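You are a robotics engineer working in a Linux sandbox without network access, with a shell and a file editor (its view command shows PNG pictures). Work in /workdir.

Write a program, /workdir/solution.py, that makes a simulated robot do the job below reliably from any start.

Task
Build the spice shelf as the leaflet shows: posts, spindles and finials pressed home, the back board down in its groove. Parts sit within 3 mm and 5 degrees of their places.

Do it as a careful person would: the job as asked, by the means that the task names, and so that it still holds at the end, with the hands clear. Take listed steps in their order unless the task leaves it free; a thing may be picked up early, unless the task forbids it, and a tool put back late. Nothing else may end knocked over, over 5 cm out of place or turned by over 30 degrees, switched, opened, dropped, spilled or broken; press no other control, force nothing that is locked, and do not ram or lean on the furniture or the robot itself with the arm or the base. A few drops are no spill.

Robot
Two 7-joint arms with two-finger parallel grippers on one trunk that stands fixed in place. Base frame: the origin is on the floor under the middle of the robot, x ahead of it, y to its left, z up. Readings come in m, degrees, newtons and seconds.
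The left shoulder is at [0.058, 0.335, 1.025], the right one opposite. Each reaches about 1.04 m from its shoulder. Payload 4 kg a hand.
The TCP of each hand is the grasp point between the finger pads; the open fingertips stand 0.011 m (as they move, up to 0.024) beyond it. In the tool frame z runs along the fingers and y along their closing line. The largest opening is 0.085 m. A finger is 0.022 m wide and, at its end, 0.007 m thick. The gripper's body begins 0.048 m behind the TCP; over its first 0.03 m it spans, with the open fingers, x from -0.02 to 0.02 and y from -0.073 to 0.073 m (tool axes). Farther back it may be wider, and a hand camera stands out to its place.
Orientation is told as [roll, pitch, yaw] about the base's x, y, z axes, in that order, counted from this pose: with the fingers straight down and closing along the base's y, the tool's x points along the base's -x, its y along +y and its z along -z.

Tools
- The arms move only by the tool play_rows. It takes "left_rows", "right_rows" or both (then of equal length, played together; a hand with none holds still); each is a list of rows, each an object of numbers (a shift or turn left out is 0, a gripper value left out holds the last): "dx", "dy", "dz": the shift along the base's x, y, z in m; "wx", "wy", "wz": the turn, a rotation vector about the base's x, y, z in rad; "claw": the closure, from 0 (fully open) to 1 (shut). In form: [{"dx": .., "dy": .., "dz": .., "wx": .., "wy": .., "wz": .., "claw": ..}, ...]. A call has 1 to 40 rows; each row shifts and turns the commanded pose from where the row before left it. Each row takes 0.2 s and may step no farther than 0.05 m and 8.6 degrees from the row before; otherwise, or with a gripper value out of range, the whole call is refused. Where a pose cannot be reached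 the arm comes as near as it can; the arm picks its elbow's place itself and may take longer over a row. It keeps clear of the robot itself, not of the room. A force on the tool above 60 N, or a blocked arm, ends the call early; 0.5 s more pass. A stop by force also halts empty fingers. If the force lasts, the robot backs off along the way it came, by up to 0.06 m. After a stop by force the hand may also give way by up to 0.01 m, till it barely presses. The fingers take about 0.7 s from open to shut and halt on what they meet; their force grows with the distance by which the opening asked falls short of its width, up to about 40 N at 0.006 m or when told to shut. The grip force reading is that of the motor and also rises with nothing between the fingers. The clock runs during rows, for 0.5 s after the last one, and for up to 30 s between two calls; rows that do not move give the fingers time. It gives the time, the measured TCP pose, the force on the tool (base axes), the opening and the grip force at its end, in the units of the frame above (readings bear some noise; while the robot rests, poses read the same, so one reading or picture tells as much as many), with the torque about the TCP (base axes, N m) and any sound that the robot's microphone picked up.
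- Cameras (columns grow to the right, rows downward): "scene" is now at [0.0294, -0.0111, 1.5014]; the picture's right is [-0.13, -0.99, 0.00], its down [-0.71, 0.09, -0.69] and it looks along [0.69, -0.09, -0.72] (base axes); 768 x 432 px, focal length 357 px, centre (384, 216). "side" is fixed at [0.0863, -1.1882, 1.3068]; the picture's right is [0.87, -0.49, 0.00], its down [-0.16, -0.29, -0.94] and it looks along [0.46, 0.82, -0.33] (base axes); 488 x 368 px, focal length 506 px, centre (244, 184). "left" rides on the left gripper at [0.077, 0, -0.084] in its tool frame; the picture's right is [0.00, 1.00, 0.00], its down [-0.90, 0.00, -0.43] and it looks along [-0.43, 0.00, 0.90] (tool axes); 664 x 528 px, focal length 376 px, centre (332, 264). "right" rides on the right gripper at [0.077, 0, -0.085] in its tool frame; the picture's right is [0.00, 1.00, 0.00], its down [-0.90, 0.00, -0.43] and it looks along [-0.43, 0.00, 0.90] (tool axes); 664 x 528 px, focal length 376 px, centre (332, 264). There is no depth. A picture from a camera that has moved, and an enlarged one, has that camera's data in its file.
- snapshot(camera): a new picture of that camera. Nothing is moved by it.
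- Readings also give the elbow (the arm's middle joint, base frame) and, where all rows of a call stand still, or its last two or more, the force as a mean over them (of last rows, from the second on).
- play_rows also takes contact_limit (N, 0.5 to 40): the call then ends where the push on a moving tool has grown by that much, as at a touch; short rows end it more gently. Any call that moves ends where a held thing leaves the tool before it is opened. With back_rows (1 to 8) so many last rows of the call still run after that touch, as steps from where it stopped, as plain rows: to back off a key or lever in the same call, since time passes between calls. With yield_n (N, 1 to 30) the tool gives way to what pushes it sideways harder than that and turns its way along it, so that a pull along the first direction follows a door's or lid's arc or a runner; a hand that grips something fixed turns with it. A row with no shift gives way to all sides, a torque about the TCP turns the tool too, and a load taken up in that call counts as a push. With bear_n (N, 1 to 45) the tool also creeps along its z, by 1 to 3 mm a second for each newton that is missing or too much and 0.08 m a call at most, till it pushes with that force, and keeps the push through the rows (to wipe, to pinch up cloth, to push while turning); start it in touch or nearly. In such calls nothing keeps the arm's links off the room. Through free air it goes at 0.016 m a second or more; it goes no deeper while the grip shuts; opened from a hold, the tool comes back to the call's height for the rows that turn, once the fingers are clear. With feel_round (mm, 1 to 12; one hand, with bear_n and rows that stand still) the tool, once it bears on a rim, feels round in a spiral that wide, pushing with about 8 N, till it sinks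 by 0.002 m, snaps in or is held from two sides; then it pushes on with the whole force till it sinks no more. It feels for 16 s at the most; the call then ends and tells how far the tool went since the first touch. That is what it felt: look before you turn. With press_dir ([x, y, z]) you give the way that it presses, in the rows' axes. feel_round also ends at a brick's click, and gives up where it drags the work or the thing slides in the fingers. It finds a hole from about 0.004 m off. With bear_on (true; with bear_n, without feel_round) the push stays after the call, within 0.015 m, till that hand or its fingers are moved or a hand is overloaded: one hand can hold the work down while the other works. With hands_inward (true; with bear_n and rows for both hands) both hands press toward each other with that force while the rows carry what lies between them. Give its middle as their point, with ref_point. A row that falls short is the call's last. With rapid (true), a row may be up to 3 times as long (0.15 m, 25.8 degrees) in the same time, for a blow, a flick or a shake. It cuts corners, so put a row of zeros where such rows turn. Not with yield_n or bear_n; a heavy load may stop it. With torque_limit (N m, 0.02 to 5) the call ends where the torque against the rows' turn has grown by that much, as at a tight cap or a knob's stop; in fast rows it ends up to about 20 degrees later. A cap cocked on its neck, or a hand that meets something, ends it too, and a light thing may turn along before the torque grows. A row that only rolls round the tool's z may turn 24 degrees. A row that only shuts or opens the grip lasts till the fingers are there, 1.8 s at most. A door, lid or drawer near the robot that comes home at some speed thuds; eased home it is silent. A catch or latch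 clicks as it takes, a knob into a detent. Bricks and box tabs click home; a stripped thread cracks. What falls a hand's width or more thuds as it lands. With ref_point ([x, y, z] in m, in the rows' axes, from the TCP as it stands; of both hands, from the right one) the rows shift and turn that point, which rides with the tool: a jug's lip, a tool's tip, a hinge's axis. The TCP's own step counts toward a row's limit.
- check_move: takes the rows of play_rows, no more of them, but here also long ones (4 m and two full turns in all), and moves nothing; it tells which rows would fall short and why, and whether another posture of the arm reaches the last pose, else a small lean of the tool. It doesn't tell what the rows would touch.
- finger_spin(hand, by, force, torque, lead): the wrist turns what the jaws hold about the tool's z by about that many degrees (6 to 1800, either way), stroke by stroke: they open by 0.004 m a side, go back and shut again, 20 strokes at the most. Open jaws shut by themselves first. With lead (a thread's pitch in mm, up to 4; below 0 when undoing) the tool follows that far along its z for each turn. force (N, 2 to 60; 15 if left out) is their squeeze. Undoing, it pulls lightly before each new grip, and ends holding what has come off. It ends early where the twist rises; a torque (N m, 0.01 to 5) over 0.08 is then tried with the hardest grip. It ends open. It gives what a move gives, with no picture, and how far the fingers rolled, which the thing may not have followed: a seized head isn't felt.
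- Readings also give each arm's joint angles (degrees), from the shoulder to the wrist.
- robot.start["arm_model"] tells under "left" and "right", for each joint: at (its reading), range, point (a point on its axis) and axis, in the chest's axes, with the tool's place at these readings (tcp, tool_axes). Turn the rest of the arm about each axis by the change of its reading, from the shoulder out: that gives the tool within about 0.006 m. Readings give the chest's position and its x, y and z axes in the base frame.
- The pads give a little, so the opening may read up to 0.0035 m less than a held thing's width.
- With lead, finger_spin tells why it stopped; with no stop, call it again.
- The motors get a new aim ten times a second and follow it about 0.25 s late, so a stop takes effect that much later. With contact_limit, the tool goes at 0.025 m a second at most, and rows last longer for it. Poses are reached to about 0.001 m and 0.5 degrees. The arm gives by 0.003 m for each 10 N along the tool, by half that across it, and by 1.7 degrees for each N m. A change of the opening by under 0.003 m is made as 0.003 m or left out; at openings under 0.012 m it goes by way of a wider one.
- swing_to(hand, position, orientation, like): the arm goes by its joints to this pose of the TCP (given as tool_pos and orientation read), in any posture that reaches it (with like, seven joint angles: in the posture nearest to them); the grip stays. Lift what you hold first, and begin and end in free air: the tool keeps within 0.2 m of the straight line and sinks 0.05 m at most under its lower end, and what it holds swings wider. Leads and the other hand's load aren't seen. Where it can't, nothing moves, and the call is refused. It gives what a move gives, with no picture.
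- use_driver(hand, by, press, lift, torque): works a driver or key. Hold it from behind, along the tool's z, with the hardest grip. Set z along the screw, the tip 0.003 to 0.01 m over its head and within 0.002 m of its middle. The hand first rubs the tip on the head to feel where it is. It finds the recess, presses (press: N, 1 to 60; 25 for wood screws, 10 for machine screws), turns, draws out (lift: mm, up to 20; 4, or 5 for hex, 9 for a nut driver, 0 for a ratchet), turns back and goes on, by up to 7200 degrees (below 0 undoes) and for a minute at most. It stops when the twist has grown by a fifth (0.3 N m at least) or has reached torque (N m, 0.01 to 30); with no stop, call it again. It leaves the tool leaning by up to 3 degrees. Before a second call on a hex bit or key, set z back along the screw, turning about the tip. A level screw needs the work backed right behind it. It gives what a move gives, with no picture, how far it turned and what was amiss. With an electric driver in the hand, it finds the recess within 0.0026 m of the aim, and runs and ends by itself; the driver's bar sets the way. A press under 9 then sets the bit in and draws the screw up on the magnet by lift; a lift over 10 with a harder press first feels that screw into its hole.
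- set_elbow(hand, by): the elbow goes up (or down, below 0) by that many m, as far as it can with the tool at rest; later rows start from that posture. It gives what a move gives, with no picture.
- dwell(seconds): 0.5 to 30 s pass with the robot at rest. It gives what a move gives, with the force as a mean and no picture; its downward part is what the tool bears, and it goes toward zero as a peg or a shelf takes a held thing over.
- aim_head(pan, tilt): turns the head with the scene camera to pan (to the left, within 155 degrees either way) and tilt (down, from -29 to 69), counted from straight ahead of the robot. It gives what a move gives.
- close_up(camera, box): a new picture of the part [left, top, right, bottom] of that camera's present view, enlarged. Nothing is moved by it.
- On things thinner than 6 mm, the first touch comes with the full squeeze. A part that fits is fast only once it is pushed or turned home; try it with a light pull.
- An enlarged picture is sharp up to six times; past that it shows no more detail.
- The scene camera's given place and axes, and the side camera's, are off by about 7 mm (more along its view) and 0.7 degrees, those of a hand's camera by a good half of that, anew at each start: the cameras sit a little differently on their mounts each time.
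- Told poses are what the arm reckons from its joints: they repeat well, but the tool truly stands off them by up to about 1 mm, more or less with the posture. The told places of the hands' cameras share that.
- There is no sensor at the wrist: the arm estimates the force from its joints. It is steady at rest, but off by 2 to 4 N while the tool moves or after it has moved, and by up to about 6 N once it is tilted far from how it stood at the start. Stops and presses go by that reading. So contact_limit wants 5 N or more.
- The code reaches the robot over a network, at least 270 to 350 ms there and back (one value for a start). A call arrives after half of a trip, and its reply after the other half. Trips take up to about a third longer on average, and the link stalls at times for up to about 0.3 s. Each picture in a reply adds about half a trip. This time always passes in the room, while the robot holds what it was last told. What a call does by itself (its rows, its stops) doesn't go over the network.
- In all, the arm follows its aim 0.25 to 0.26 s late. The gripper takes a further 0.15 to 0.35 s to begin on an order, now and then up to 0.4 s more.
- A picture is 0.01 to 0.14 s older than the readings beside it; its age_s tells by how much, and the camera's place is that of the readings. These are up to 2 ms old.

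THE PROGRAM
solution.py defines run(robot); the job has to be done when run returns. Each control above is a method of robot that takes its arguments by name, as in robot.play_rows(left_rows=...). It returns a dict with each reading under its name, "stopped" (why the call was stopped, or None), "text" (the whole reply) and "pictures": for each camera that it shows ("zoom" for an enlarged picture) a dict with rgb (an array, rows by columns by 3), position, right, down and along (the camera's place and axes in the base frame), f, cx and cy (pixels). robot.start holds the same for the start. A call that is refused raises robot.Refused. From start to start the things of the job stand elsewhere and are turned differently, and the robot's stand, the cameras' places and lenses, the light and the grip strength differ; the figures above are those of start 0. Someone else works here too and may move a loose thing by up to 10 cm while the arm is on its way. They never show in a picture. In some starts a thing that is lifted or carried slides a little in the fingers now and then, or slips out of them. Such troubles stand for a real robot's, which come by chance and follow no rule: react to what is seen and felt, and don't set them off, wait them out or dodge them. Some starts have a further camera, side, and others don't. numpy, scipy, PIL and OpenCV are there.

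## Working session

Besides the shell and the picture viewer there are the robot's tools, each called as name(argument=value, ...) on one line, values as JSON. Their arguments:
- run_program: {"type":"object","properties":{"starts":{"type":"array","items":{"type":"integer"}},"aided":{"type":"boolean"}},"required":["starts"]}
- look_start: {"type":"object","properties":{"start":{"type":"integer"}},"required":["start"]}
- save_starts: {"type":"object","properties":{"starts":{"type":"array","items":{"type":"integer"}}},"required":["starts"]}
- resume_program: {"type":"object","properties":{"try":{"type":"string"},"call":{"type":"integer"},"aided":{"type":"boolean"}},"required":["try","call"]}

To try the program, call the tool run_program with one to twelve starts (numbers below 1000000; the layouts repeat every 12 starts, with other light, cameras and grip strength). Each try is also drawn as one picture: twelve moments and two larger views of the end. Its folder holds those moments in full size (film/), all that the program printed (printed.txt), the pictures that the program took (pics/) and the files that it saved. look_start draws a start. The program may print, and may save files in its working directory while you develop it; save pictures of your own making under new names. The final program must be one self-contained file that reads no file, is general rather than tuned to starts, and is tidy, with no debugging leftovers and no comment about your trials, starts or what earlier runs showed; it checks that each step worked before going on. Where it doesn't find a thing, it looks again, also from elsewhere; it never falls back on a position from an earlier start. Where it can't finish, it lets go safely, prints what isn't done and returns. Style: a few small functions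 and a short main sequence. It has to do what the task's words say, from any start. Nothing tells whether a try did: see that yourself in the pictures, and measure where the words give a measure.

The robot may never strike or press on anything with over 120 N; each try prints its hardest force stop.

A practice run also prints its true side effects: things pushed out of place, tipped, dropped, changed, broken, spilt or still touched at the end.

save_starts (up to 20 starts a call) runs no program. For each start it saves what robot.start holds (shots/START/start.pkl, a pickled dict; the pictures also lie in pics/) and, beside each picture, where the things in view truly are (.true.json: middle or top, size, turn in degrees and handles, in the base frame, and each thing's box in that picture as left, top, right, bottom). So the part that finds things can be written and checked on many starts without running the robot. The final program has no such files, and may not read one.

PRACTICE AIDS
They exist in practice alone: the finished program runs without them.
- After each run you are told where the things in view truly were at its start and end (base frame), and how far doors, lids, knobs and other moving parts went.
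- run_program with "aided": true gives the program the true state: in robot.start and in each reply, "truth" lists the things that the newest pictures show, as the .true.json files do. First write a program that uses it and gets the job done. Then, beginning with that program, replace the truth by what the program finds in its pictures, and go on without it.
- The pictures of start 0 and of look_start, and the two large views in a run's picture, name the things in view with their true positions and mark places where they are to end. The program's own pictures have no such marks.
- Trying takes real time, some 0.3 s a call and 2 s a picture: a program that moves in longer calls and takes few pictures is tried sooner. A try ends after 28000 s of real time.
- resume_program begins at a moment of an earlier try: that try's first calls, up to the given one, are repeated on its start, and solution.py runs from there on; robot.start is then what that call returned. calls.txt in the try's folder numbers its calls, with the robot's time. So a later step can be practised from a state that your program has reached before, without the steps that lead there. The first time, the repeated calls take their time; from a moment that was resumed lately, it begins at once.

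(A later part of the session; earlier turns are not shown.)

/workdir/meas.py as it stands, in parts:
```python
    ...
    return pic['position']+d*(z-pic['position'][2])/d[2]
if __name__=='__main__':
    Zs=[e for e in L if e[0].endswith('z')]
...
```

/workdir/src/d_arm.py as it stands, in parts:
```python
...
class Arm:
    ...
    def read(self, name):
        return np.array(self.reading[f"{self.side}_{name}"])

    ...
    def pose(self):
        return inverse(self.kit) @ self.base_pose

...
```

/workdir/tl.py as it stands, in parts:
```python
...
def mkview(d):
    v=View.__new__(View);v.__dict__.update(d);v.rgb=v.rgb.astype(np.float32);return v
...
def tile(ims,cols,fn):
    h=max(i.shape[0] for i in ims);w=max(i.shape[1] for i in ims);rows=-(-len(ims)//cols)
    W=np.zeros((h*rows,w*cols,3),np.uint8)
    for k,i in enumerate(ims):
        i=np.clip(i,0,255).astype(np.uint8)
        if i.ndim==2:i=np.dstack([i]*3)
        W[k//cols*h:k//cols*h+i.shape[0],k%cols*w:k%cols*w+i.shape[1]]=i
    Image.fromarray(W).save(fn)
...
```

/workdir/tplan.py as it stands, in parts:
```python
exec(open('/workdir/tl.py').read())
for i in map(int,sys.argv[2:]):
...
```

```bash
cd /workdir; cut -c1-330 runs/010_start0/log.txt | grep -v '^      q' | head -150
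```

```text
    swing l t 8.9 p [-273.6  394.2  279.9] off [0. 0. 0.] [0. 0. 0.] F [ 0.9  0.9 -0.8] w 85.1 q [  2  11 -10  94   2  76  -1]
    swing r t 16.7 p [-272.6 -253.6  280.2] off [0. 0. 0.] [0. 0. 0.] F [ 0.5  0.  -1.6] w 85.1 q [-14  10  -7  95   1  75   0]
    play r t 20.1 p [-66.9 -36.7 162.2] off [ 0.6 -0.2 -0.1] [ 0.   0.3 -0. ] F [-0.2  0.  -0.3] w 85.1 q [  8  32 -12  90  11  37  -8]
    view 1
  adjust [9] [ 0.7173 -0.1282  0.7733] -0.13 [-0. -0. -0.]
    play r t 25.5 p [-44.3 -62.4  99.8] off [ 0.1 -0.  -1.1] [ 0.2 -0.1 -0.3] F [-0.5  0.5 -0.2] w 85.1 q [-18  59 -45  62  14  64  77]
    view 2
  adjust [9, 7] [ 0.7151 -0.1303  0.7731] -0.12 [1.2 2.4 0.1]
    play r t 32.6 p [-62.1  -2.7 101.1] off [-0.4 -0.5  0.2] [ 0.1 -0.2  0.3] F [ 1.1 -0.2  0.1] w 85.1 q [ 39  51  19  66  12  63 -91]
    view 3
  adjust [9, 7, 8] [ 0.7151 -0.1301  0.7717] -0.05 [1.4 2.5 1.5]
    play r t 36.5 p [ -40.6 -295.4  172.2] off [ 0.7 -0.1 -0.7] [ 0.   0.1 -0.3] F [0.6 0.4 0.7] w 85.1 q [-15  32 -10  89   9  35  -7]
    view 4
    play r t 39.4 p [ -41.8 -295.3  173.1] off [-0.5  0.   0.2] [0.  0.1 0.2] F [0.8 0.7 0.7] w 85.1 q [-16  32 -10  89   9  35  -6]
    view 5
    play r t 41.9 p [ -40.8 -294.9  173. ] off [0.5 0.4 0.1] [-0.  -0.2 -0.2] F [1.1 0.  0.2] w 85.1 q [-15  32 -10  89   9  35  -7]
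    view 6
    play r t 45.0 p [  68.4 -200.9  172.1] off [ 0.  -0.8 -0.8] [-0.2 -0.   0. ] F [ 1.5 -0.3  0.5] w 85.1 q [ -5  45 -11  64  11  47  -6]
    view 7
    play r t 48.9 p [-217.5 -184.1  173.6] off [0.  0.3 0.7] [ 0.  -0.1 -0.1] F [-0.2  0.3  0.2] w 85.1 q [ 23  13  11 118  27  32 -63]
    view 8
FOUND finial [ -29.8 -240.    -7.2] [0. 0. 1.]
FOUND post [  58.6 -231.1   -8. ] [-0.74  0.67  0.  ]
FOUND post [ 107.4 -347.8   -8. ] [ 0.51 -0.86  0.  ]
FOUND finial [-204.1 -107.   -20. ] [ 0.76 -0.65  0.  ]
PLAN post right direct w20 cost 5.0 part [  83. -253.   -8.] [-0.74  0.67  0.  ] 
   pick p[  37 -211    7] tilt 50 az -42 cam az -42 z 0.8 | place p[-35 147  54] tilt 40 az 100 cam az -80 z -0.6 | hold [28.4  0.  57.8]
    grip r t 51.5 p [-217.4 -184.   173.6] off [0.1 0.1 0. ] [0. 0. 0.] F [-0.2  0.3  0.2] w 31.2 q [ 23  13  11 118  27  32 -63]
    play r t 54.7 p [  37.1 -210.7   57.4] off [ 0.4  0.4 -0. ] [-0.1  0.2  0.3] F [2.6 1.  3. ] w 31.2 q [  37   59   38   88   41   19 -102]
    view 9
  shift [-0.6  0.1  0. ] [0.  0.  0.2]
    play r t 56.8 p [  36.  -211.1   37.2] off [-0.  -0.1 -0.2] [ 0.2 -0.2 -0.3] F [1.3 0.9 2.2] w 31.2 q [  38   62   39   88   41   17 -104]
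    play r t 59.2 p [  36.2 -211.6    7.8] off [ 0.2 -0.6  0.4] [-0.2 -0.1  0.1] F [2.1 0.7 1.8] w 31.2 q [  39   66   41   88   40   14 -106]
    grip r t 60.6 p [  36.3 -211.5    7.9] off [0.1 0.1 0.1] [0. 0. 0.] F [2.1 0.7 1.9] w 19.8 q [  39   66   41   88   40   14 -106]
    play r t 66.0 p [-37.9 164.9  78.3] off [0.5 1.  0.3] [0.  0.3 0.1] F [-0.2 -0.4 -2.1] w 19.8 q [  7  67 -24  46 -20  66 -88]
    view 10 | post [-41 182  53] tilt 0
    view 11 | post [-41 182  53] tilt 0
  holes [[0.2, -2.1, 0.0], [0.1, -2.5, 0.0]]
    play r t 68.7 p [-35.3 143.5  68.7] off [-0.3 -0.4 -0.3] [-0.1 -0.2  0.1] F [-1.2 -0.1 -1.5] w 19.8 q [  5  67 -24  48 -20  65 -86]
    play r t 70.6 p [-35.2 143.9  53.3] off [-0.2  0.   6.3] [ 0.1 -0.2  0.2] F [-1.1 -0.5 -0.5] w 19.8 q [  5  69 -24  48 -20  64 -84] stopped in row 2 (right hand): the force on the tool changed by as much as was asked; the commanded pose now lies on the row's line, as far along as the tool got
  touch [-0.2  0.   0.3]
    feel r t 87.9 p [-36.3 141.8  51.7] off [0. 0. 0.] [0. 0. 0.] F [2.  0.1 5.2] w 19.4 q [  4  67 -23  52 -22  61 -83] the right tool went since the first touch: [-0.0013, -0.0022, -0.0012]
  pressed [-1.3 -2.1 -1.3] False
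    view 12 | post [-38 160  28] tilt 3
    grip r t 90.2 p [-36.5 141.9  51.4] off [-0.2  0.1 -0.3] [-0.   0.1  0.1] F [-0.8 -1.2 -0.5] w 30.8 q [  4  67 -23  51 -22  61 -83]
PLAN post right relay w20 cost 7.4 part [  91. -320.   -8.] [ 0.51 -0.86  0.  ] 
   pick p[ 109 -350   10] tilt 30 az -59 cam az -59 z 0.5 | place p[ -90 -318   10] tilt 30 az 79 cam az 79 z 0.5 | hold [-39.6   0.   -2. ]
    grip r t 93.6 p [-36.5 141.9  51.5] off [-0.2  0.1 -0.2] [-0.   0.1  0.1] F [-0.7 -1.2 -0.5] w 30.8 q [  4  67 -23  51 -22  61 -83]
    play r t 99.0 p [ 105.2 -350.2   53.2] off [-3.5 -0.3 -6.9] [-0.9  0.8 -0.9] F [2.3 0.8 0.6] w 30.8 q [  2  67  10  41  20  59 -68]
    view 13
  shift [-8.8 -5.1  0. ] [0.  0.  0.4]
PLAN post right relay w20 cost 7.3 part [  82. -325.   -8.] [ 0.52 -0.86  0.  ] 
   pick p[ 100 -355   10] tilt 30 az -59 cam az -59 z 0.5 | place p[ -89 -338   10] tilt 30 az 77 cam az 77 z 0.5 | hold [-39.6   0.   -2. ]
    grip r t 102.6 p [ 105.3 -350.2   53.3] off [0.1 0.  0.1] [ 0.  -0.1  0.1] F [2.3 0.7 0.6] w 30.8 q [  2  67  10  41  20  59 -68]
    play r t 104.4 p [ 100.2 -354.9   60. ] off [ 0.3  0.  -0.1] [-0.   0.3  0.1] F [2.6 0.6 1.1] w 30.8 q [  1  65   9  45  20  56 -66]
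    view 14
  shift [-0.  -0.1  0. ] [ 0.   0.  -0.7]
    play r t 106.3 p [  99.5 -355.1   39.9] off [-0.3 -0.1 -0.2] [-0.1 -0.2  0.3] F [0.8 0.3 0.6] w 30.8 q [  2  66  10  47  20  53 -68]
    play r t 108.7 p [  99.9 -355.1    9.9] off [ 0.1 -0.1 -0.2] [-0.1  0.1 -0.3] F [ 1.  -0.5  1. ] w 30.8 q [  2  69  11  46  20  52 -70]
    grip r t 110.2 p [  99.9 -355.1   10.1] off [0.  0.  0.2] [ 0.5 -0.1  0.1] F [ 1.  -0.1  1.1] w 19.8 q [  1  68  10  46  20  52 -69]
    play r t 116.8 p [ -89.8 -338.4   25.7] off [-0.4 -0.8  0.4] [-0.3  0.2 -0.1] F [-1.2 -0.7 -1. ] w 19.8 q [-52  69 -55  69  23  62  86]
    play r t 118.7 p [ -88.7 -337.5   10.2] off [ 0.7  0.1 -0.1] [ 0.1  0.1 -0. ] F [-1.1 -0.9 -0.2] w 19.8 q [-51  71 -54  69  24  61  87]
    grip r t 120.0 p [ -88.9 -337.6   10.2] off [-0.2 -0.1  0. ] [ 0.  -0.   0.2] F [-1.4 -0.7 -0.8] w 31.2 q [-51  71 -54  69  24  62  87]
PLAN post right direct w20 cost 3.2 part [ -98. -372.   -8.] [0.23 0.97 0.  ] 
   pick p[ -87 -328   10] tilt 30 az -103 cam az 77 z -0.5 | place p[ -54 -153   36] tilt 60 az -30 cam az -30 z 0.9 | hold [-29.6  -0.   38. ]
    grip r t 121.2 p [ -88.8 -337.6   10.2] off [-0.1 -0.1  0. ] [ 0.  -0.   0.2] F [-1.4 -0.6 -0.8] w 31.2 q [-51  71 -54  69  24  62  87]
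    play r t 124.6 p [ -87.2 -329.1   60.5] off [ 0.  -0.6  0.4] [ 0.2  0.  -0.1] F [ 1.3  0.4 -0.2] w 30.8 q [-10  57 -25  68  50  78  50]
    view 15
  shift [-5.   3.4  0. ] [ 0.   0.  -0.3]
PLAN post right direct w20 cost 3.2 part [-103. -368.   -8.] [0.24 0.97 0.  ] 
   pick p[ -92 -325   10] tilt 30 az -104 cam az 76 z -0.5 | place p[ -54 -153   36] tilt 60 az -30 cam az -30 z 0.9 | hold [-29.6   0.   38. ]
    grip r t 126.3 p [ -87.2 -329.1   60.5] off [0. 0. 0.] [0. 0. 0.] F [ 1.3  0.4 -0.1] w 30.8 q [-10  57 -25  68  50  78  50]
    play r t 128.1 p [ -92.3 -325.    60.2] off [-0.1  0.1  0.1] [-0.3  0.2  0.2] F [1.9 1.4 0.6] w 30.8 q [ -9  57 -25  69  50  78  48]
    view 16
  shift [-0.3  0.2  0. ] [0.  0.  0.1]
    play r t 130.2 p [ -92.7 -325.3   39.6] off [-0.1 -0.4 -0.5] [0.2 0.  0.1] F [ 1.4  1.1 -0.3] w 30.8 q [-10  58 -25  70  51  75  47]
    play r t 132.6 p [ -92.7 -324.8    9.9] off [-0.1  0.1 -0.2] [0.2 0.  0.1] F [2.2 0.5 0.1] w 30.8 q [ -9  60 -24  71  52  73  46]
    grip r t 134.3 p [ -92.6 -324.7    9.9] off [0.1 0.1 0. ] [-0.5  0.1 -0.1] F [2.2 0.8 0. ] w 18.6 q [ -9  61 -23  71  52  73  45]
    play r t 140.4 p [ -69.9 -143.4   60.6] off [-0.6  0.6 -0.2] [ 0.2  0.2 -0.1] F [ 2.3 -0.2  1.6] w 18.6 q [  26   50   -3  115  113   55 -163]
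    view 17 | post [ -52 -153   51] tilt 0
    view 18 | post [ -52 -153   51] tilt 0
  holes []
    play r t 143.2 p [ -53.7 -153.6   52.1] off [ 0.  -0.6  0.3] [ 0.1 -0.2 -0.2] F [1.7 0.5 1.7] w 18.6 q [  24   52   -3  113  116   55 -164]
    play r t 144.7 p [ -53.3 -152.9   45.8] off [ 0.4  0.1 16. ] [ 0.1 -0.2 -0.2] F [2.2 0.3 3.2] w 18.6 q [  24   53   -3  113  116   55 -165] stopped in row 1 (right hand): the force on the tool changed by as much as was asked; the commanded pose now lies on the row's line, as far along as the tool got
  touch [ 0.4  0.1 10. ]
    feel r t 152.5 p [ -56.6 -152.5   30.7] off [0. 0. 0.] [0. 0. 0.] F [2.2 2.  2.7] w 18.6 q [  28   62   -2  113  120   69 -175] the right tool went since the first touch: [-0.003, 0.0006, -0.0148] heard: snap stopped in row 10 (right hand): it sank and bears again, or is held from two sides; the commanded pose is now the mea
  pressed [-2.9  0.5 -5.1] True
    view 19 | post [ -39 -163   27] tilt 0
    grip r t 154.3 p [ -56.  -152.5   30.3] off [ 0.6  0.  -0.4] [ 0.  -0.   0.1] F [1.4 0.7 2.5] w 30.8 q [  28   62   -2  113  120   69 -175]
PLAN spindle right direct w14 cost 0.9 part [-40. 232. -15.] [0. 0. 1.] 
   pick p[-42 228  26] tilt 20 az 60 cam az 60 z 0.3 | place p[ -42 -118   32] tilt 20 az -30 cam az -30 z 0.3 | hold [-10.3   0.   39.9]
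    grip r t 156.3 p [ -56.  -152.5   30.5] off [ 0.6  0.  -0.2] [ 0.  -0.   0.1] F [1.4 0.7 2.5] w 24.7 q [  28   62   -2  113  120   69 -175]
    play r t 163.0 p [-41.5 227.4  75.3] off [ 0.5 -1.2 -0.7] [-0.1  0.   0.1] F [-1.3 -1.1  0.2] w 24.7 q [ 14  67 -52  50  44  59   9]
    view 20
PLAN spindle right direct w14 cost 0.9 part [-40. 278. -15.] [0. 0. 1.] 
   pick p[-43 275  26] tilt 20 az 40 cam az 40 z 0.3 | place p[ -42 -118   32] tilt 20 az -30 cam az -30 z 0.3 | hold [-10.3  -0.   39.9]
    grip r t 166.3 p [-41.6 227.5  75.5] off [-0.1  0.1  0.2] [0. 0. 0.] F [-1.4 -1.1  0.1] w 24.7 q [ 14  67 -52  50  44  59   9]
    play r t 168.7 p [-43. 276.  76.] off [0.1 0.5 0. ] [ 0.1 -0.   0.2] F [-0.1 -0.8 -0.7] w 24.7 q [ 24  67 -44  44  46  60 -16]
    view 21
  shift [-0.   0.1  0. ] [0.  0.  4.6]
    play r t 170.8 p [-43.  274.9  56.4] off [ 0.1 -0.7  0.4] [ 0.1 -0.  -0.3] F [-0.8 -1.1 -1.1] w 24.7 q [ 24  68 -43  46  47  58 -17]
    play r t 173.2 p [-42.8 276.   25.6] off [ 0.3  0.4 -0.4] [-0.3  0.  -0. ] F [-0.3 -0.8 -0.2] w 24.7 q [ 25  70 -42  47  47  55 -18]
    grip r t 174.6 p [-42.8 276.   25.7] off [0.  0.  0.1] [0. 0. 0.] F [-0.3 -0.7 -0.2] w 12.5 q [ 25  70 -42  47  47  55 -18]
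    play r t 180.3 p [ -57.  -109.7   56.7] off [-0.3 -0.5  0. ] [-0.2  0.1  0.3] F [1.6 0.4 0. ] w 12.5 q [  3  46 -22  87  46  44 -79]
    view 22 | spindle [ -54 -111   46] tilt 0
    view 23 | spindle [ -54 -111   46] tilt 0
  holes [[-0.5, -1.0, 0.0], [-0.5, -1.0, 0.0], [-0.4, -1.1, 0.0], [-0.4, -1.2, 0.0]]
    play r t 182.9 p [ -41.7 -118.8   47.8] off [-0.1  0.4  0.1] [ 0.2 -0.4 -0.3] F [-0.3  0.2 -0.5] w 12.5 q [  2  48 -22  85  46  43 -78]
    play r t 184.7 p [ -41.3 -119.1   33.1] off [0.3 0.1 7.4] [ 0.2 -0.1  0.1] F [ 1.8 -1.1 -0.4] w 12.5 q [  2  49 -21  85  47  42 -79] stopped in row 1 (right hand): the force on the tool changed by as much as was asked; the commanded pose now lies on the row's line, as far along as the tool got
  touch [0.3 0.1 1.4]
    feel r t 194.2 p [ -39.8 -119.2   31.7] off [0. 0. 0.] [0. 0. 0.] F [-1.7  0.5  1.7] w 12.5 q [  3  50 -20  84  45  43 -76] the right tool went since the first touch: [0.0014, 0.0, -0.001] heard: snap stopped in row 10 (right hand): it sank and bears again, or is held from two sides; the commanded pose is now the measured on
  pressed [1.8 0.  0. ] True
    view 24 | spindle [ -37 -120   21] tilt 1 | post [ -37 -162   27] tilt 0
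    grip r t 196.1 p [ -38.7 -119.3   31.6] off [ 1.1 -0.1 -0.1] [0. 0. 0.] F [-0.   0.6  0. ] w 25.1 q [  3  50 -20  83  45  43 -76]
PLAN spindle right direct w14 cost 1.2 part [ 35. 255. -15.] [0. 0. 1.] 
   pick p[ 30 252  25] tilt 30 az 30 cam az 30 z 0.5 | place p[-44 -78  31] tilt 30 az -20 cam az -20 z 0.5 | hold [-15.    0.   37.6]
    grip r t 197.5 p [ -38.6 -119.3   31.9] off [ 1.2 -0.1  0.2] [0. 0. 0.] F [-0.   0.6  0.1] w 25.1 q [  3  50 -20  83  45  43 -76]
    play r t 201.7 p [ 31.4 252.4  74.5] off [ 1.4  0.3 -0.6] [-0.2 -0.2  0. ] F [-1.1 -0.8  0.4] w 25.1 q [ 22  67 -39  47  51  48 -27]
    view 25
  shift [ 0.1 -0.3  0. ] [0.  0.  2.5]
    play r t 203.6 p [ 29.6 252.   54.8] off [-0.5  0.2 -0.3] [-0.1  0.3  0. ] F [-0.1 -0.6 -0.1] w 25.1 q [ 22  68 -38  48  51  46 -28]
    play r t 205.9 p [ 30.3 251.4  25.3] off [ 0.2 -0.4  0.2] [-0.1 -0.2  0.1] F [ 0.4 -0.3 -0.9] w 25.1 q [ 22  70 -36  49  52  42 -30]
    grip r t 207.3 p [ 30.3 251.5  25.5] off [-0.   0.1  0.2] [0. 0. 0.] F [ 0.4 -0.3 -0.9] w 12.9 q [ 22  70 -36  49  52  42 -30]
    play r t 211.3 p [-61.1 -71.5  57.1] off [-0.9  0.4  0.6] [ 0.2 -0.1 -0.1] F [ 0.1  0.6 -0.2] w 12.9 q [ 16  43  -9  98  60  30 -92]
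    view 26 | spindle [-56 -73  46] tilt 0
    view 27 | spindle [-56 -73  46] tilt 0
  holes [[0.2, -0.6, 0.0], [0.1, -0.6, 0.0], [-0.0, -0.6, 0.0], [-0.2, -0.6, 0.0]]
    play r t 214.0 p [-42.6 -78.3  47. ] off [ 0.7  0.3 -0.5] [ 0.1 -0.  -0.2] F [1.5 0.4 1.5] w 12.9 q [ 15  45  -9  95  60  30 -90]
    play r t 215.7 p [-42.7 -78.8  32.6] off [ 0.6 -0.2  7.1] [ 0.2 -0.1  0.4] F [ 0.  -0.3  1. ] w 12.9 q [ 16  46  -7  95  61  27 -92] stopped in row 2 (right hand): the force on the tool changed by as much as was asked; the commanded pose now lies on the row's line, as far along as the tool got
  touch [ 0.6 -0.2  1.1]
    feel r t 223.6 p [-44.9 -77.7  31.2] off [0. 0. 0.] [0. 0. 0.] F [ 2.  -0.3  1.7] w 12.9 q [ 21  46  -1  98  65  25 -99] the right tool went since the first touch: [-0.0024, 0.0009, -0.0014] heard: snap stopped in row 10 (right hand): it sank and bears again, or is held from two sides; the commanded pose is now the measured 
  pressed [-1.6  0.9 -0.3] True
    view 28 | spindle [ -39 -120   21] tilt 0 | spindle [-39 -80  21] tilt 2
    grip r t 225.4 p [-45.  -77.7  31.1] off [-0.1 -0.  -0.1] [0. 0. 0.] F [ 1.5 -0.1  0.8] w 24.3 q [ 21  46  -1  98  65  25 -99]
PLAN spindle right direct w14 cost 1.2 part [-40. 324. -15.] [0. 0. 1.] 
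   pick p[-44 320  25] tilt 30 az 40 cam az 40 z 0.5 | place p[-44 -38  31] tilt 30 az -20 cam az -20 z 0.5 | hold [-15.    0.   37.6]
    grip r t 227.0 p [-44.9 -77.7  31.2] off [0. 0. 0.] [ 0.1 -0.   0.1] F [1.5 0.  0.7] w 24.3 q [ 21  46  -1  98  65  25 -99]
    play r t 231.8 p [-43.9 320.6  74.9] off [ 0.6  0.3 -0.2] [-0.  -0.1  0.1] F [-0.2 -1.1 -0.6] w 23.9 q [ 27  64 -38  54  49  43 -26]
    view 29
  shift [-0. -0.  0.] [0.  0.  1.9]
    play r t 233.7 p [-44.4 320.2  54.8] off [ 0.1 -0.1 -0.3] [-0.  -0.1  0.2] F [-0.8  0.9 -1.2] w 23.9 q [ 27  65 -37  55  50  41 -27]
    play r t 236.1 p [-45.3 320.6  25.1] off [-0.8  0.4 -0. ] [-0.1 -0.1 -0.4] F [-0.4 -0.7  0.7] w 23.9 q [ 27  68 -36  56  53  39 -30]
    grip r t 237.4 p [-45.2 320.7  25.3] off [0.1 0.  0.2] [0. 0. 0.] F [-0.5 -0.7  0.6] w 12.5 q [ 27  68 -36  56  53  39 -30]
    play r t 243.1 p [-60.1 -32.1  56.9] off [ 0.6 -0.3  0.6] [0.1 0.2 0.1] F [0.9 0.4 0.8] w 12.5 q [ 20  44 -10  94  57  33 -92]
    view 30 | spindle [-55 -34  46] tilt 0
    view 31 | spindle [-55 -34  46] tilt 0
  holes [[-0.8, -0.4, 0.0], [-0.8, -0.4, 0.0], [-0.8, -0.4, 0.0], [-0.8, -0.4, 0.0]]
    play r t 245.5 p [-44.4 -37.8  47. ] off [ 0.2  0.4 -0.3] [ 0.1 -0.2  0.1] F [ 0.5  0.2 -0.2] w 12.5 q [ 19  46  -9  92  57  32 -91]
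    play r t 247.3 p [-43.9 -38.7  32.3] off [ 0.7 -0.5  7. ] [0.1 0.3 0.1] F [0.2 0.4 2.3] w 12.5 q [ 20  48  -8  92  58  31 -92] stopped in row 2 (right hand): the force on the tool changed by as much as was asked; the commanded pose now lies on the row's line, as far along as the tool got
  touch [ 0.7 -0.5  1. ]
```

View /workdir/runs/010_start0/film.png

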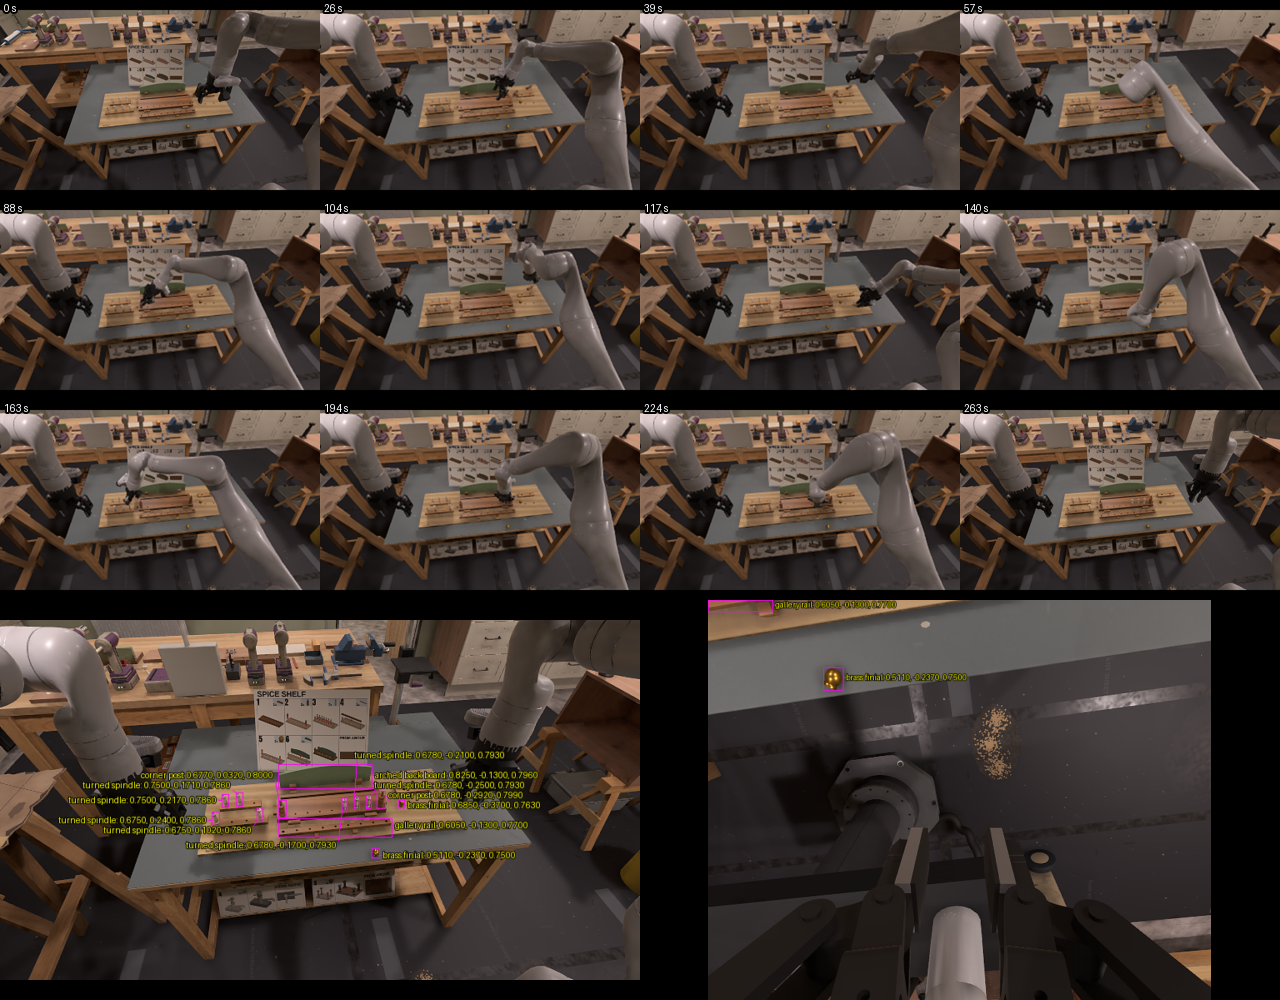

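```bash
cd /workdir && cat > lg.sh <<'EOF'
#!/bin/bash
# compact log
grep -v -e '^      q' -e '^    grip' -e '^    view [0-9]*$' $1/log.txt | awk '!/^    play/ || /stopped|reach|heard/' | sed -e 's/; the commanded pose.*//' -e 's/(right hand)//;s/(left hand)//' -e 's/the force on the tool changed by as much as was asked/TOUCH/' -e 's/ q \[[^]]*\]//' -e 's/  */ /g' | cut -c1-260
EOF
chmod +x lg.sh; for s in 1 3 5; do echo "=== $s"; ./lg.sh runs/010_start$s; done
```

```text
=== 1
 swing l t 8.9 p [-274.1 334. 279.9] off [0. 0. 0.] [0. 0. 0.] F [-0.5 0.5 0.1] w 85.2
 swing r t 17.1 p [-271.1 -307. 280.1] off [0. 0. 0.] [0. 0. 0.] F [-0.2 1.6 -1.2] w 85.2
 adjust [9] [ 0.7177 -0.0261 0.7763] -0.1 [0. 0. 0.]
 adjust [9, 7] [ 0.7154 -0.0301 0.7763] -0.09 [3.4 2. 0.1]
 adjust [9, 7, 7] [ 0.7151 -0.03 0.7685] -0.14 [3.1 1.3 8. ]
FOUND finial [-134.1 -265.2 -7.2] [0. 0. 1.]
FOUND finial [ 15.9 -222.8 -7.2] [0. 0. 1.]
FOUND post [ 70. -228.2 -8. ] [ 0.79 -0.61 0. ]
FOUND post [ 117.6 -380.2 -8. ] [-0.11 0.99 0. ]
PLAN post right direct w20 cost 6.7 part [ 121. -413. -8.] [-0.11 0.99 0. ] 
 pick p[ 113 -370 12] tilt 31 az -67 cam az 91 z -0.5 | place p[-54 149 35] tilt 60 az 40 cam az 40 z 0.9 | hold [-27.6 0. 40. ]
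 shift [ 0.3 -0.9 0. ] [ 0. 0. -0.1]
 play r t 52.9 p [ 94. -316.1 63.9] off [ 162. -452.9 4.1] [-80.4 21.3 30.4] F [-2.3 -0. 2.2] w 0.0 stopped in row 5 : the held thing left the tool
 holes []
 touch [ 0.4 0.3 -5.9]
 feel r t 85.4 p [-50.3 152.7 19.7] off [0. 0. 0.] [0. 0. 0.] F [2.7 4.5 7. ] w 0.0 the right tool went since the first touch: [0.0035, 0.0037, -0.0029]
 pressed [ 4. 4.3 -15.1] False
PLAN post right relay w20 cost 6.8 part [ 44. -208. -8.] [ 0.79 -0.61 0. ] 
 pick p[ 77 -234 11] tilt 10 az -38 cam az -38 z 0.2 | place p[ -71 -221 11] tilt 10 az 98 cam az 98 z 0.2 | hold [-44.4 0. 11.1]
 view 9 | post [ 68 -239 -6] tilt 90
 shift [-6.7 -7.5 0. ] [0. 0. 0.2]
PLAN post right relay w20 cost 7.0 part [ 37. -216. -8.] [ 0.79 -0.61 0. ] 
 pick p[ 75 -245 11] tilt 10 az -38 cam az -38 z 0.2 | place p[ -72 -215 11] tilt 10 az 98 cam az 98 z 0.2 | hold [-50.3 0. 10. ]
 shift [0.2 0.3 0. ] [ 0. 0. -0.1]
PLAN post right direct w20 cost 3.2 part [ -66. -262. -8.] [-0.13 0.99 0. ] 
 pick p[ -72 -218 10] tilt 30 az -82 cam az 98 z -0.5 | place p[ -55 -156 36] tilt 60 az -20 cam az -20 z 0.9 | hold [-29.6 -0. 38. ]
 shift [ 1. -0.9 0. ] [0. 0. 0.8]
 view 12 | post [ -55 -154 56] tilt 0
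 view 13 | post [ -55 -154 56] tilt 0
 holes [[1.1, 0.8, 0.0]]
 play r t 139.7 p [ -53.8 -155.2 37. ] off [ 0.2 -0.2 7.2] [-0.3 -0. -0.3] F [0.8 2.2 2.6] w 18.9 stopped in row 2 : TOUCH
 touch [ 0.2 -0.2 1.2]
 feel r t 157.1 p [ -54.4 -155.5 36.3] off [0. 0. 0.] [0. 0. 0.] F [2.7 5. 6.7] w 18.9 the right tool went since the first touch: [-0.0006, -0.0004, -0.0003]
 pressed [-0.4 -0.5 0.5] False
 view 14 | post [ -39 -162 32] tilt 1
PLAN spindle right direct w14 cost 1.2 part [-40. 232. -15.] [0. 0. 1.] 
 pick p[-42 226 25] tilt 30 az 70 cam az 70 z 0.5 | place p[ -44 -118 31] tilt 30 az -20 cam az -20 z 0.5 | hold [-15. 0. 37.6]
 view 15 | spindle [-41 232 18] tilt 0
 shift [-0.9 0. 0. ] [0. 0. 4.8]
 view 16 | spindle [ -55 -114 50] tilt 0
 view 17 | spindle [ -55 -114 50] tilt 0
 holes [[0.2, 0.2, 0.0], [0.1, 0.3, 0.0], [0.1, 0.3, 0.0], [-0.1, 0.3, 0.0]]
 play r t 185.2 p [ -43.4 -117.8 32.5] off [ 0.1 -0.2 6.8] [-0.2 0.1 -0.1] F [-0.8 2.7 2.3] w 12.3 stopped in row 2 : TOUCH
 touch [ 0.1 -0.2 0.8]
 feel r t 196.0 p [ -45.8 -118.7 31.1] off [0. 0. 0.] [0. 0. 0.] F [2.1 2.7 2. ] w 12.3 the right tool went since the first touch: [-0.0027, -0.0011, -0.0013] heard: snap stopped in row 10 : it sank and bears again, or is held from two sides
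 pressed [-2.3 -1.1 -0.6] True
 view 18 | spindle [ -40 -121 24] tilt 2 | post [ -39 -163 32] tilt 0
PLAN spindle right direct w14 cost 1.3 part [-40. 278. -15.] [0. 0. 1.] 
 pick p[-44 274 25] tilt 30 az 40 cam az 40 z 0.5 | place p[-44 -78 31] tilt 30 az -20 cam az -20 z 0.5 | hold [-15. 0. 37.6]
 view 19 | spindle [-41 278 18] tilt 0
 shift [-1.2 -0.1 0. ] [0. 0. 4.6]
 view 20 | spindle [-56 -74 48] tilt 0
 view 21 | spindle [-56 -74 48] tilt 0
 holes [[-1.2, -0.5, 0.0], [-1.2, -0.4, 0.0], [-1.1, -0.5, 0.0], [-1.1, -0.5, 0.0]]
 play r t 219.8 p [-44.9 -78. 37.4] off [ 0.1 0.3 12.6] [-0.2 -0.7 -0.2] F [-0.3 0.2 0.2] w 12.3 stopped in row 1 : TOUCH
 touch [0.1 0.3 6.6]
 feel r t 229.8 p [-44.4 -77.7 30.8] off [0. 0. 0.] [0. 0. 0.] F [-1.1 -0.2 -0.7] w 12.3 the right tool went since the first touch: [0.0003, 0.0003, -0.0011] heard: snap stopped in row 10 : it sank and bears again, or is held from two sides
 pressed [0.6 0.6 0. ] True
 view 22 | spindle [-39 -80 24] tilt 0 | spindle [ -39 -120 24] tilt 0
PLAN spindle left direct w14 cost 1.3 part [ 35. 255. -15.] [0. 0. 1.] 
 pick p[ 33 254 26] tilt 10 az 30 cam az 30 z 0.2 | place p[-40 -39 32] tilt 10 az -40 cam az -40 z 0.2 | hold [-5.2 0. 41.2]
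 adjust [5] [ 0.719 -0.0342 0.7699] -0.35 [0. 0. 0.]
 adjust [5, 6] [ 0.7149 -0.0307 0.7701] -0.34 [-1.4 4.3 0. ]
 adjust [5, 6, 6] [ 0.7151 -0.0302 0.767 ] -0.33 [-1.1 2.6 3. ]
 view 26 | spindle [ 34 255 19] tilt 0
 shift [-2.4 -0.5 0. ] [0. 0. 3.6]
 view 27 | spindle [-52 -30 51] tilt 0
 view 28 | spindle [-51 -30 51] tilt 0
 holes [[-0.6, 0.7, 0.0], [-0.5, 0.7, 0.0], [-0.6, 0.7, 0.0], [-0.5, 0.7, 0.0]]
 play l t 275.0 p [-39.5 -38.2 33.5] off [ 0.7 -0.3 6.9] [ 0.1 -0.1 -0.1] F [-0.1 1.3 -0.3] w 12.9 stopped in row 3 : TOUCH
 touch [ 0.7 -0.3 0.9]
 feel l t 282.8 p [-42.6 -37.3 32.4] off [0. 0. 0.] [0. 0. 0.] F [ 0.9 -0.4 -0.1] w 12.9 the left tool went since the first touch: [-0.0027, 0.0009, -0.0013] heard: snap stopped in row 10 : it sank and bears again, or is held from two sides
 pressed [-2.4 0.6 -0.2] True
 view 29 | spindle [-39 -80 26] tilt 0 | spindle [-40 -39 26] tilt 2
=== 3
 swing l t 9.3 p [-273.7 345.9 279.6] off [0. 0. 0.] [0. 0. 0.] F [ 0.1 -0.1 1.6] w 85.1
 swing r t 17.4 p [-270.7 -296.4 280.1] off [0. 0. 0.] [0. 0. 0.] F [ 0.6 0.2 -2.2] w 85.1
 adjust [9] [ 0.7136 -0.0274 0.7665] -0.04 [0. 0. 0.]
 adjust [9, 7] [ 0.715 -0.0296 0.7666] -0.04 [2.6 0.1 0.1]
 adjust [9, 7, 7] [ 0.715 -0.0293 0.7662] 0.11 [3.2 0. 0.4]
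FOUND finial [-123.1 -236.3 -7.2] [0. 0. 1.]
FOUND finial [ -12.1 -268.1 -7.2] [0. 0. 1.]
FOUND post [ 52.8 -229.4 -8. ] [ 1. -0.03 0. ]
FOUND post [ 69.2 -362. -8. ] [0.79 0.62 0. ]
PLAN post right relay w20 cost 6.7 part [ 43. -382. -8.] [0.79 0.62 0. ] 
 pick p[ 76 -356 11] tilt 10 az 38 cam az 38 z 0.2 | place p[ -69 -361 11] tilt 10 az 84 cam az 84 z 0.2 | hold [-44.4 0. 11.1]
 shift [-1. -0.9 0. ] [0. 0. 0.2]
PLAN post right direct w20 cost 3.2 part [ -74. -403. -8.] [0.11 0.99 0. ] 
 pick p[ -69 -358 10] tilt 30 az -96 cam az 84 z -0.5 | place p[-52 150 36] tilt 60 az 40 cam az 40 z 0.9 | hold [-29.6 0. 38. ]
 shift [-0.2 -2.7 0. ] [0. 0. 0.1]
 view 7 | post [-56 147 56] tilt 0
 view 8 | post [-56 147 56] tilt 0
 holes []
 play r t 83.5 p [-53.6 148.7 45.3] off [ 0.3 0. 15. ] [ 0.4 -0.3 -0. ] F [ 0.6 -2.3 -1.4] w 18.9 stopped in row 1 : TOUCH
 touch [0.3 0. 9. ]
 feel r t 92.1 p [-50.9 149.6 35.1] off [0. 0. 0.] [0. 0. 0.] F [-0.8 0.3 -1.8] w 18.9 the right tool went since the first touch: [0.0027, 0.0003, -0.0101] heard: snap stopped in row 10 : it sank and bears again, or is held from two sides
 pressed [ 3. 0.9 -1.2] True
 view 9 | post [-38 160 33] tilt 0
PLAN post right relay w20 cost 6.7 part [ 20. -228. -8.] [ 1. -0.03 0. ] 
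 pick p[ 62 -230 11] tilt 10 az -2 cam az -2 z 0.2 | place p[ -80 -291 11] tilt 10 az 90 cam az 90 z 0.2 | hold [-44.4 0. 11.1]
 shift [-0.9 10.3 0. ] [0. 0. 0.1]
PLAN post right relay w20 cost 6.8 part [ 19. -218. -8.] [ 1. -0.03 0. ] 
 pick p[ 67 -220 11] tilt 10 az -2 cam az -2 z 0.2 | place p[ -80 -285 11] tilt 10 az 90 cam az 90 z 0.2 | hold [-50.3 0. 10. ]
 shift [ 0.3 -0.2 0. ] [0. 0. 0.1]
PLAN post right direct w20 cost 3.2 part [ -80. -333. -8.] [-0.01 1. 0. ] 
 pick p[ -80 -288 10] tilt 30 az -90 cam az 90 z -0.5 | place p[ -55 -156 36] tilt 60 az -20 cam az -20 z 0.9 | hold [-29.6 0. 38. ]
PLAN post right direct w20 cost 3.2 part [ -75. -332. -8.] [-0.01 1. 0. ] 
 pick p[ -76 -287 10] tilt 30 az -90 cam az 90 z -0.5 | place p[ -55 -156 36] tilt 60 az -20 cam az -20 z 0.9 | hold [-29.6 0. 38. ]
PLAN post right direct w20 cost 3.2 part [ -76. -332. -8.] [-0. 1. 0.] 
 pick p[ -76 -287 10] tilt 30 az -90 cam az 90 z -0.5 | place p[ -55 -156 36] tilt 60 az -20 cam az -20 z 0.9 | hold [-29.6 0. 38. ]
PLAN post right direct w20 cost 3.2 part [ -76. -332. -8.] [-0.01 1. 0. ] 
 pick p[ -76 -287 10] tilt 30 az -90 cam az 90 z -0.5 | place p[ -55 -156 36] tilt 60 az -20 cam az -20 z 0.9 | hold [-29.6 0. 38. ]
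PLAN post right direct w20 cost 3.2 part [ -76. -332. -8.] [-0. 1. 0.] 
 pick p[ -76 -287 10] tilt 30 az -90 cam az 90 z -0.5 | place p[ -55 -156 36] tilt 60 az -20 cam az -20 z 0.9 | hold [-29.6 0. 38. ]
PLAN post right direct w20 cost 3.2 part [ -76. -332. -8.] [-0.01 1. 0. ] 
 pick p[ -76 -287 10] tilt 30 az -90 cam az 90 z -0.5 | place p[ -55 -156 36] tilt 60 az -20 cam az -20 z 0.9 | hold [-29.6 0. 38. ]
Traceback (most recent call last):
 File "solution.py", line 974, in run
 b.install(POST, POST.standing(HOLES[k]))
 ~~~~~~~~~^^^^^^^^^^^^^^^^^^^^^^^^^^^^^^^
 File "solution.py", line 927, in install
 raise Unfinished(f"a {kind.name} won't go in")
<run_path>.Unfinished: a post won't go in

=== 5
 swing l t 9.3 p [-92. 239.1 280.5] off [0. 0. 0.] [0. 0. 0.] F [0.9 0.9 0.4] w 85.1
 swing r t 17.1 p [-569.8 -287.7 280.6] off [0. 0. 0.] [0. 0. 0.] F [-1.3 2.9 -0.2] w 85.1
 adjust [8] [0.6009 0.4908 0.7737] 44.8 [ 0. -0. -0.]
 adjust [8, 6] [0.5972 0.4848 0.7737] 44.81 [4.7 4.6 0.2]
 adjust [8, 6, 7] [0.5971 0.4851 0.7717] 44.85 [4.7 3.9 1.9]
FOUND finial [-108.3 -242.6 -7.2] [0. 0. 1.]
FOUND finial [ -32.4 -204.2 -7.2] [0. 0. 1.]
FOUND post [ 98.1 -266.1 -8. ] [0.93 0.38 0. ]
FOUND post [ 125.4 -317.4 -8. ] [-0.96 0.29 0. ]
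PLAN post left direct w20 cost 3.0 part [ 157. -327. -8.] [-0.96 0.29 0. ] 
 pick p[ 108 -312 7] tilt 50 az -17 cam az -17 z 0.8 | place p[-28 150 42] tilt 40 az 130 cam az -50 z -0.6 | hold [20.7 0. 48.6]
 shift [-0.9 0.5 0. ] [0. 0. 0.]
 view 6 | post [-51 176 52] tilt 0
 view 7 | post [-51 176 52] tilt 0
 holes [[1.1, -1.8, 0.0], [1.1, -2.4, 0.0]]
 play l t 61.7 p [-26.9 148.1 42.5] off [ 0.1 -0. 6.8] [-0.1 -0. -0.1] F [-0. 0.3 2.8] w 19.6 stopped in row 2 : TOUCH
 touch [ 0.1 -0. 0.8]
 feel l t 79.2 p [-25.6 147.2 40.8] off [0. 0. 0.] [0. 0. 0.] F [-4.3 4.4 8.7] w 18.9 the left tool went since the first touch: [0.0014, 0.0002, -0.0013]
 pressed [ 1.4 -0.9 -0.9] False
 view 8 | post [-37 159 28] tilt 2
PLAN post left relay w76 cost 10.1 part [ 68. -278. -8.] [0.93 0.38 0. ] 
 pick p[ 102 -263 4] tilt 40 az -68 cam az -68 z 0.6 | place p[ -93 -298 3] tilt 10 az -26 cam az -26 z 0.2 | hold [-7. 38. 10.1]
 shift [-4.2 9.6 0. ] [0. 0. 0.2]
PLAN post left relay w76 cost 10.3 part [ 64. -269. -8.] [0.93 0.38 0. ] 
 pick p[ 100 -257 4] tilt 20 az -68 cam az -68 z 0.3 | place p[ -93 -298 3] tilt 10 az -26 cam az -26 z 0.2 | hold [-7. 38. 10.1]
 shift [ 0.2 -0.4 0. ] [0. 0. 0.1]
PLAN post left direct w20 cost 3.3 part [-114. -330. -8.] [0.44 0.9 0. ] 
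 pick p[ -92 -284 7] tilt 50 az -116 cam az -116 z 0.8 | place p[ -48 -174 42] tilt 40 az 50 cam az -130 z -0.6 | hold [20.7 0. 48.6]
 view 11 | post [ -94 -290 43] tilt 90
 view 12 | post [-120 -273 167] tilt 90
 view 13 | post [ -32 -276 157] tilt 90
 view 14 | post [-208 -173 157] tilt 90
 view 15 | post [-136 -452 157] tilt 90
 view 16 | post [ 73 -182 157] tilt 90
 view 17 | post [-40 16 156] tilt 90
 view 18 | post [-189 132 158] tilt 90
 view 19 | post [ 68 203 156] tilt 90
 view 20 | post [-39 314 157] tilt 90
 view 21 | post [-215 401 157] tilt 90
Traceback (most recent call last):
 File "solution.py", line 974, in run
 b.install(POST, POST.standing(HOLES[k]))
 ~~~~~~~~~^^^^^^^^^^^^^^^^^^^^^^^^^^^^^^^
 File "solution.py", line 914, in install
 self.search(kind, near)
 ~~~~~~~~~~~^^^^^^^^^^^^
 File "solution.py", line 809, in search
 raise Unfinished(f"a {kind.name} can't be found")
<run_path>.Unfinished: a post can't be found
```

```bash
cd /workdir && grep -v '^      q' runs/010_start1/log.txt | sed -n 18,32p | cut -c1-220; echo; sed -n '/PLAN post right direct w20 cost 3.2 part \[ -80/,+16p' runs/010_start3/log.txt | cut -c1-200
cat > vv.py <<'EOF'
exec(open('/workdir/tl.py').read())
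def loadv(run,n):
    d,side,kit,mount,pose,w,T=pickle.load(open(f'/workdir/runs/{run}/v/{n:03d}.pkl','rb'))
    v=mkview(d);v.side,v.kit,v.mount,v.tool,v.w,v.T=side,kit,mount,pose,w,T
    return v
if __name__=='__main__':
    cols,scale=int(sys.argv[1]),float(sys.argv[2]);ims=[]
    for a in sys.argv[3:]:
        run,ns=a.split(':')
        for n in ns.split(','):
            v=loadv(run,int(n));im=cv2.resize(v.rgb.astype(np.uint8),(int(664*scale),int(528*scale)),interpolation=cv2.INTER_AREA)
            cv2.putText(im,f'{run[-7:]}:{n}',(4,14),0,.45,(255,255,0),1);ims.append(im)
    tile(ims,cols,'/workdir/pics/vv.png')
EOF
python3 vv.py 3 0.7 010_start0:10,17,22,11,18,23 010_start3:7,12,13
```

```text
PLAN post right direct w20 cost 6.7 part [ 121. -413.   -8.] [-0.11  0.99  0.  ] 
   pick p[ 113 -370   12] tilt 31 az -67 cam az 91 z -0.5 | place p[-54 149  35] tilt 60 az 40 cam az 40 z 0.9 | hold [-27.6   0.   40. ]
    grip r t 40.4 p [ -42.1 -299.9  173.2] off [-0.   0.1  0. ] [0. 0. 0.] F [0.4 1.7 1.7] w 30.9 q [ -8  31 -13  91  12  33  -9]
    play r t 45.2 p [ 113.3 -369.3   62.3] off [ 0.5  0.2 -0.2] [-0.4  0.1 -0.1] F [-0.8  2.5  1. ] w 30.9 q [  4  73 -12  28  44  75  76]
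    view 5
  shift [ 0.3 -0.9  0. ] [ 0.   0.  -0.1]
    play r t 47.1 p [ 112.6 -370.7   42.3] off [-0.5 -0.3 -0.2] [ 0.1  0.  -0.1] F [-0.9  0.7  0.8] w 30.9 q [  4  74 -12  30  44  72  75]
    play r t 49.5 p [ 113.1 -370.5   12.6] off [-0.  -0.1  0.1] [ 0.1 -0.1 -0.1] F [-0.9  1.7  1.9] w 30.9 q [  4  76 -12  31  44  70  73]
    grip r t 51.1 p [ 113.7 -370.5   13.1] off [0.6 0.  0.5] [-0.   0.   0.3] F [-0.7  0.8  2. ] w 19.2 q [  4  76 -12  31  44  70  74]
    play r t 52.9 p [  94.  -316.1   63.9] off [ 162.  -452.9    4.1] [-80.4  21.3  30.4] F [-2.3 -0.   2.2] w 0.0 q [  3  64 -16  46  44  63  62] stopped in row 5 (right hand): the held thing left the tool; the commande
    view 6
    view 7
  holes []
    play r t 65.6 p [-54.1 148.6  48.9] off [ 0.2  0.3 -1.9] [-0.2  0.1  0.2] F [ 0.4  1.6 -0.5] w 0.0 q [ 37  56   3  99  10 -35  -7]
    play r t 67.6 p [-53.9 148.6  28.9] off [0.4 0.3 0.1] [ 0.3  0.  -0.3] F [1.5 1.9 0.4] w 0.0 q [ 37  59   3  98   8 -38  -7]

PLAN post right direct w20 cost 3.2 part [ -80. -333.   -8.] [-0.01  1.    0.  ] 
   pick p[ -80 -288   10] tilt 30 az -90 cam az 90 z -0.5 | place p[ -55 -156   36] tilt 60 az -20 cam az -20 z 0.9 | hold [-29.6   0.   38. ]
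    grip r t 123.8 p [ -79.6 -285.5   11.8] off [-0.1  0.  -0.2] [-0.5  0.1  0. ] F [1.1 1.2 0.5] w 30.7 q [-26  62 -47  76  37  58  68]
    play r t 126.7 p [ -80.3 -288.3   59.8] off [-0.2 -0.1 -0.3] [-0.2  0.2  0.4] F [-0.5  0.9 -1.8] w 30.7 q [  3  58 -28  70  53  78  47]
    view 12
      q post [ -75.9 -303.7   -8. ] [-0.  1.  0.] 0.38 0.43
      q post [  24.8 -248.6   -8. ] [-0.22 -0.98  0.  ] 0.35 0.23
      q post [ 195.3 -639.4   -6.2] [0. 0. 1.] 0.84 0.14
    play r t 132.7 p [-110.5 -300.4  182.6] off [ 1.1 -0.2 -0.3] [-0.   0.2 -0.1] F [ 0.9 -0.7 -0.7] w 30.7 q [-21  25 -28 103  25  32 -21]
    grip r t 134.6 p [-110.5 -300.3  182.5] off [ 0.   0.1 -0.1] [0. 0. 0.] F [ 0.7 -0.8 -0.7] w 85.1 q [-21  25 -28 103  25  32 -21]
    view 13
      q post [ -75.5 -299.1   -8. ] [-0.01  1.    0.  ] 0.92 0.45
      q post [  35.3 -323.     4. ] [0.01 1.   0.  ] 0.3 0.17
PLAN post right direct w20 cost 3.2 part [ -75. -332.   -8.] [-0.01  1.    0.  ] 
   pick p[ -76 -287   10] tilt 30 az -90 cam az 90 z -0.5 | place p[ -55 -156   36] tilt 60 az -20 cam az -20 z 0.9 | hold [-29.6   0.   38. ]
    grip r t 137.3 p [-110.5 -300.3  182.5] off [ 0.   0.1 -0.1] [0. 0. 0.] F [ 0.8 -0.8 -0.6] w 31.2 q [-21  25 -28 103  25  32 -21]
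    play r t 142.3 p [ -75.3 -286.    59.7] off [ 0.3  1.3 -0.4] [ 0.1  0.2 -0.2] F [-0.4 -0.4 -0.9] w 31.2 q [  3  58 -28  68  53  79  48]
```

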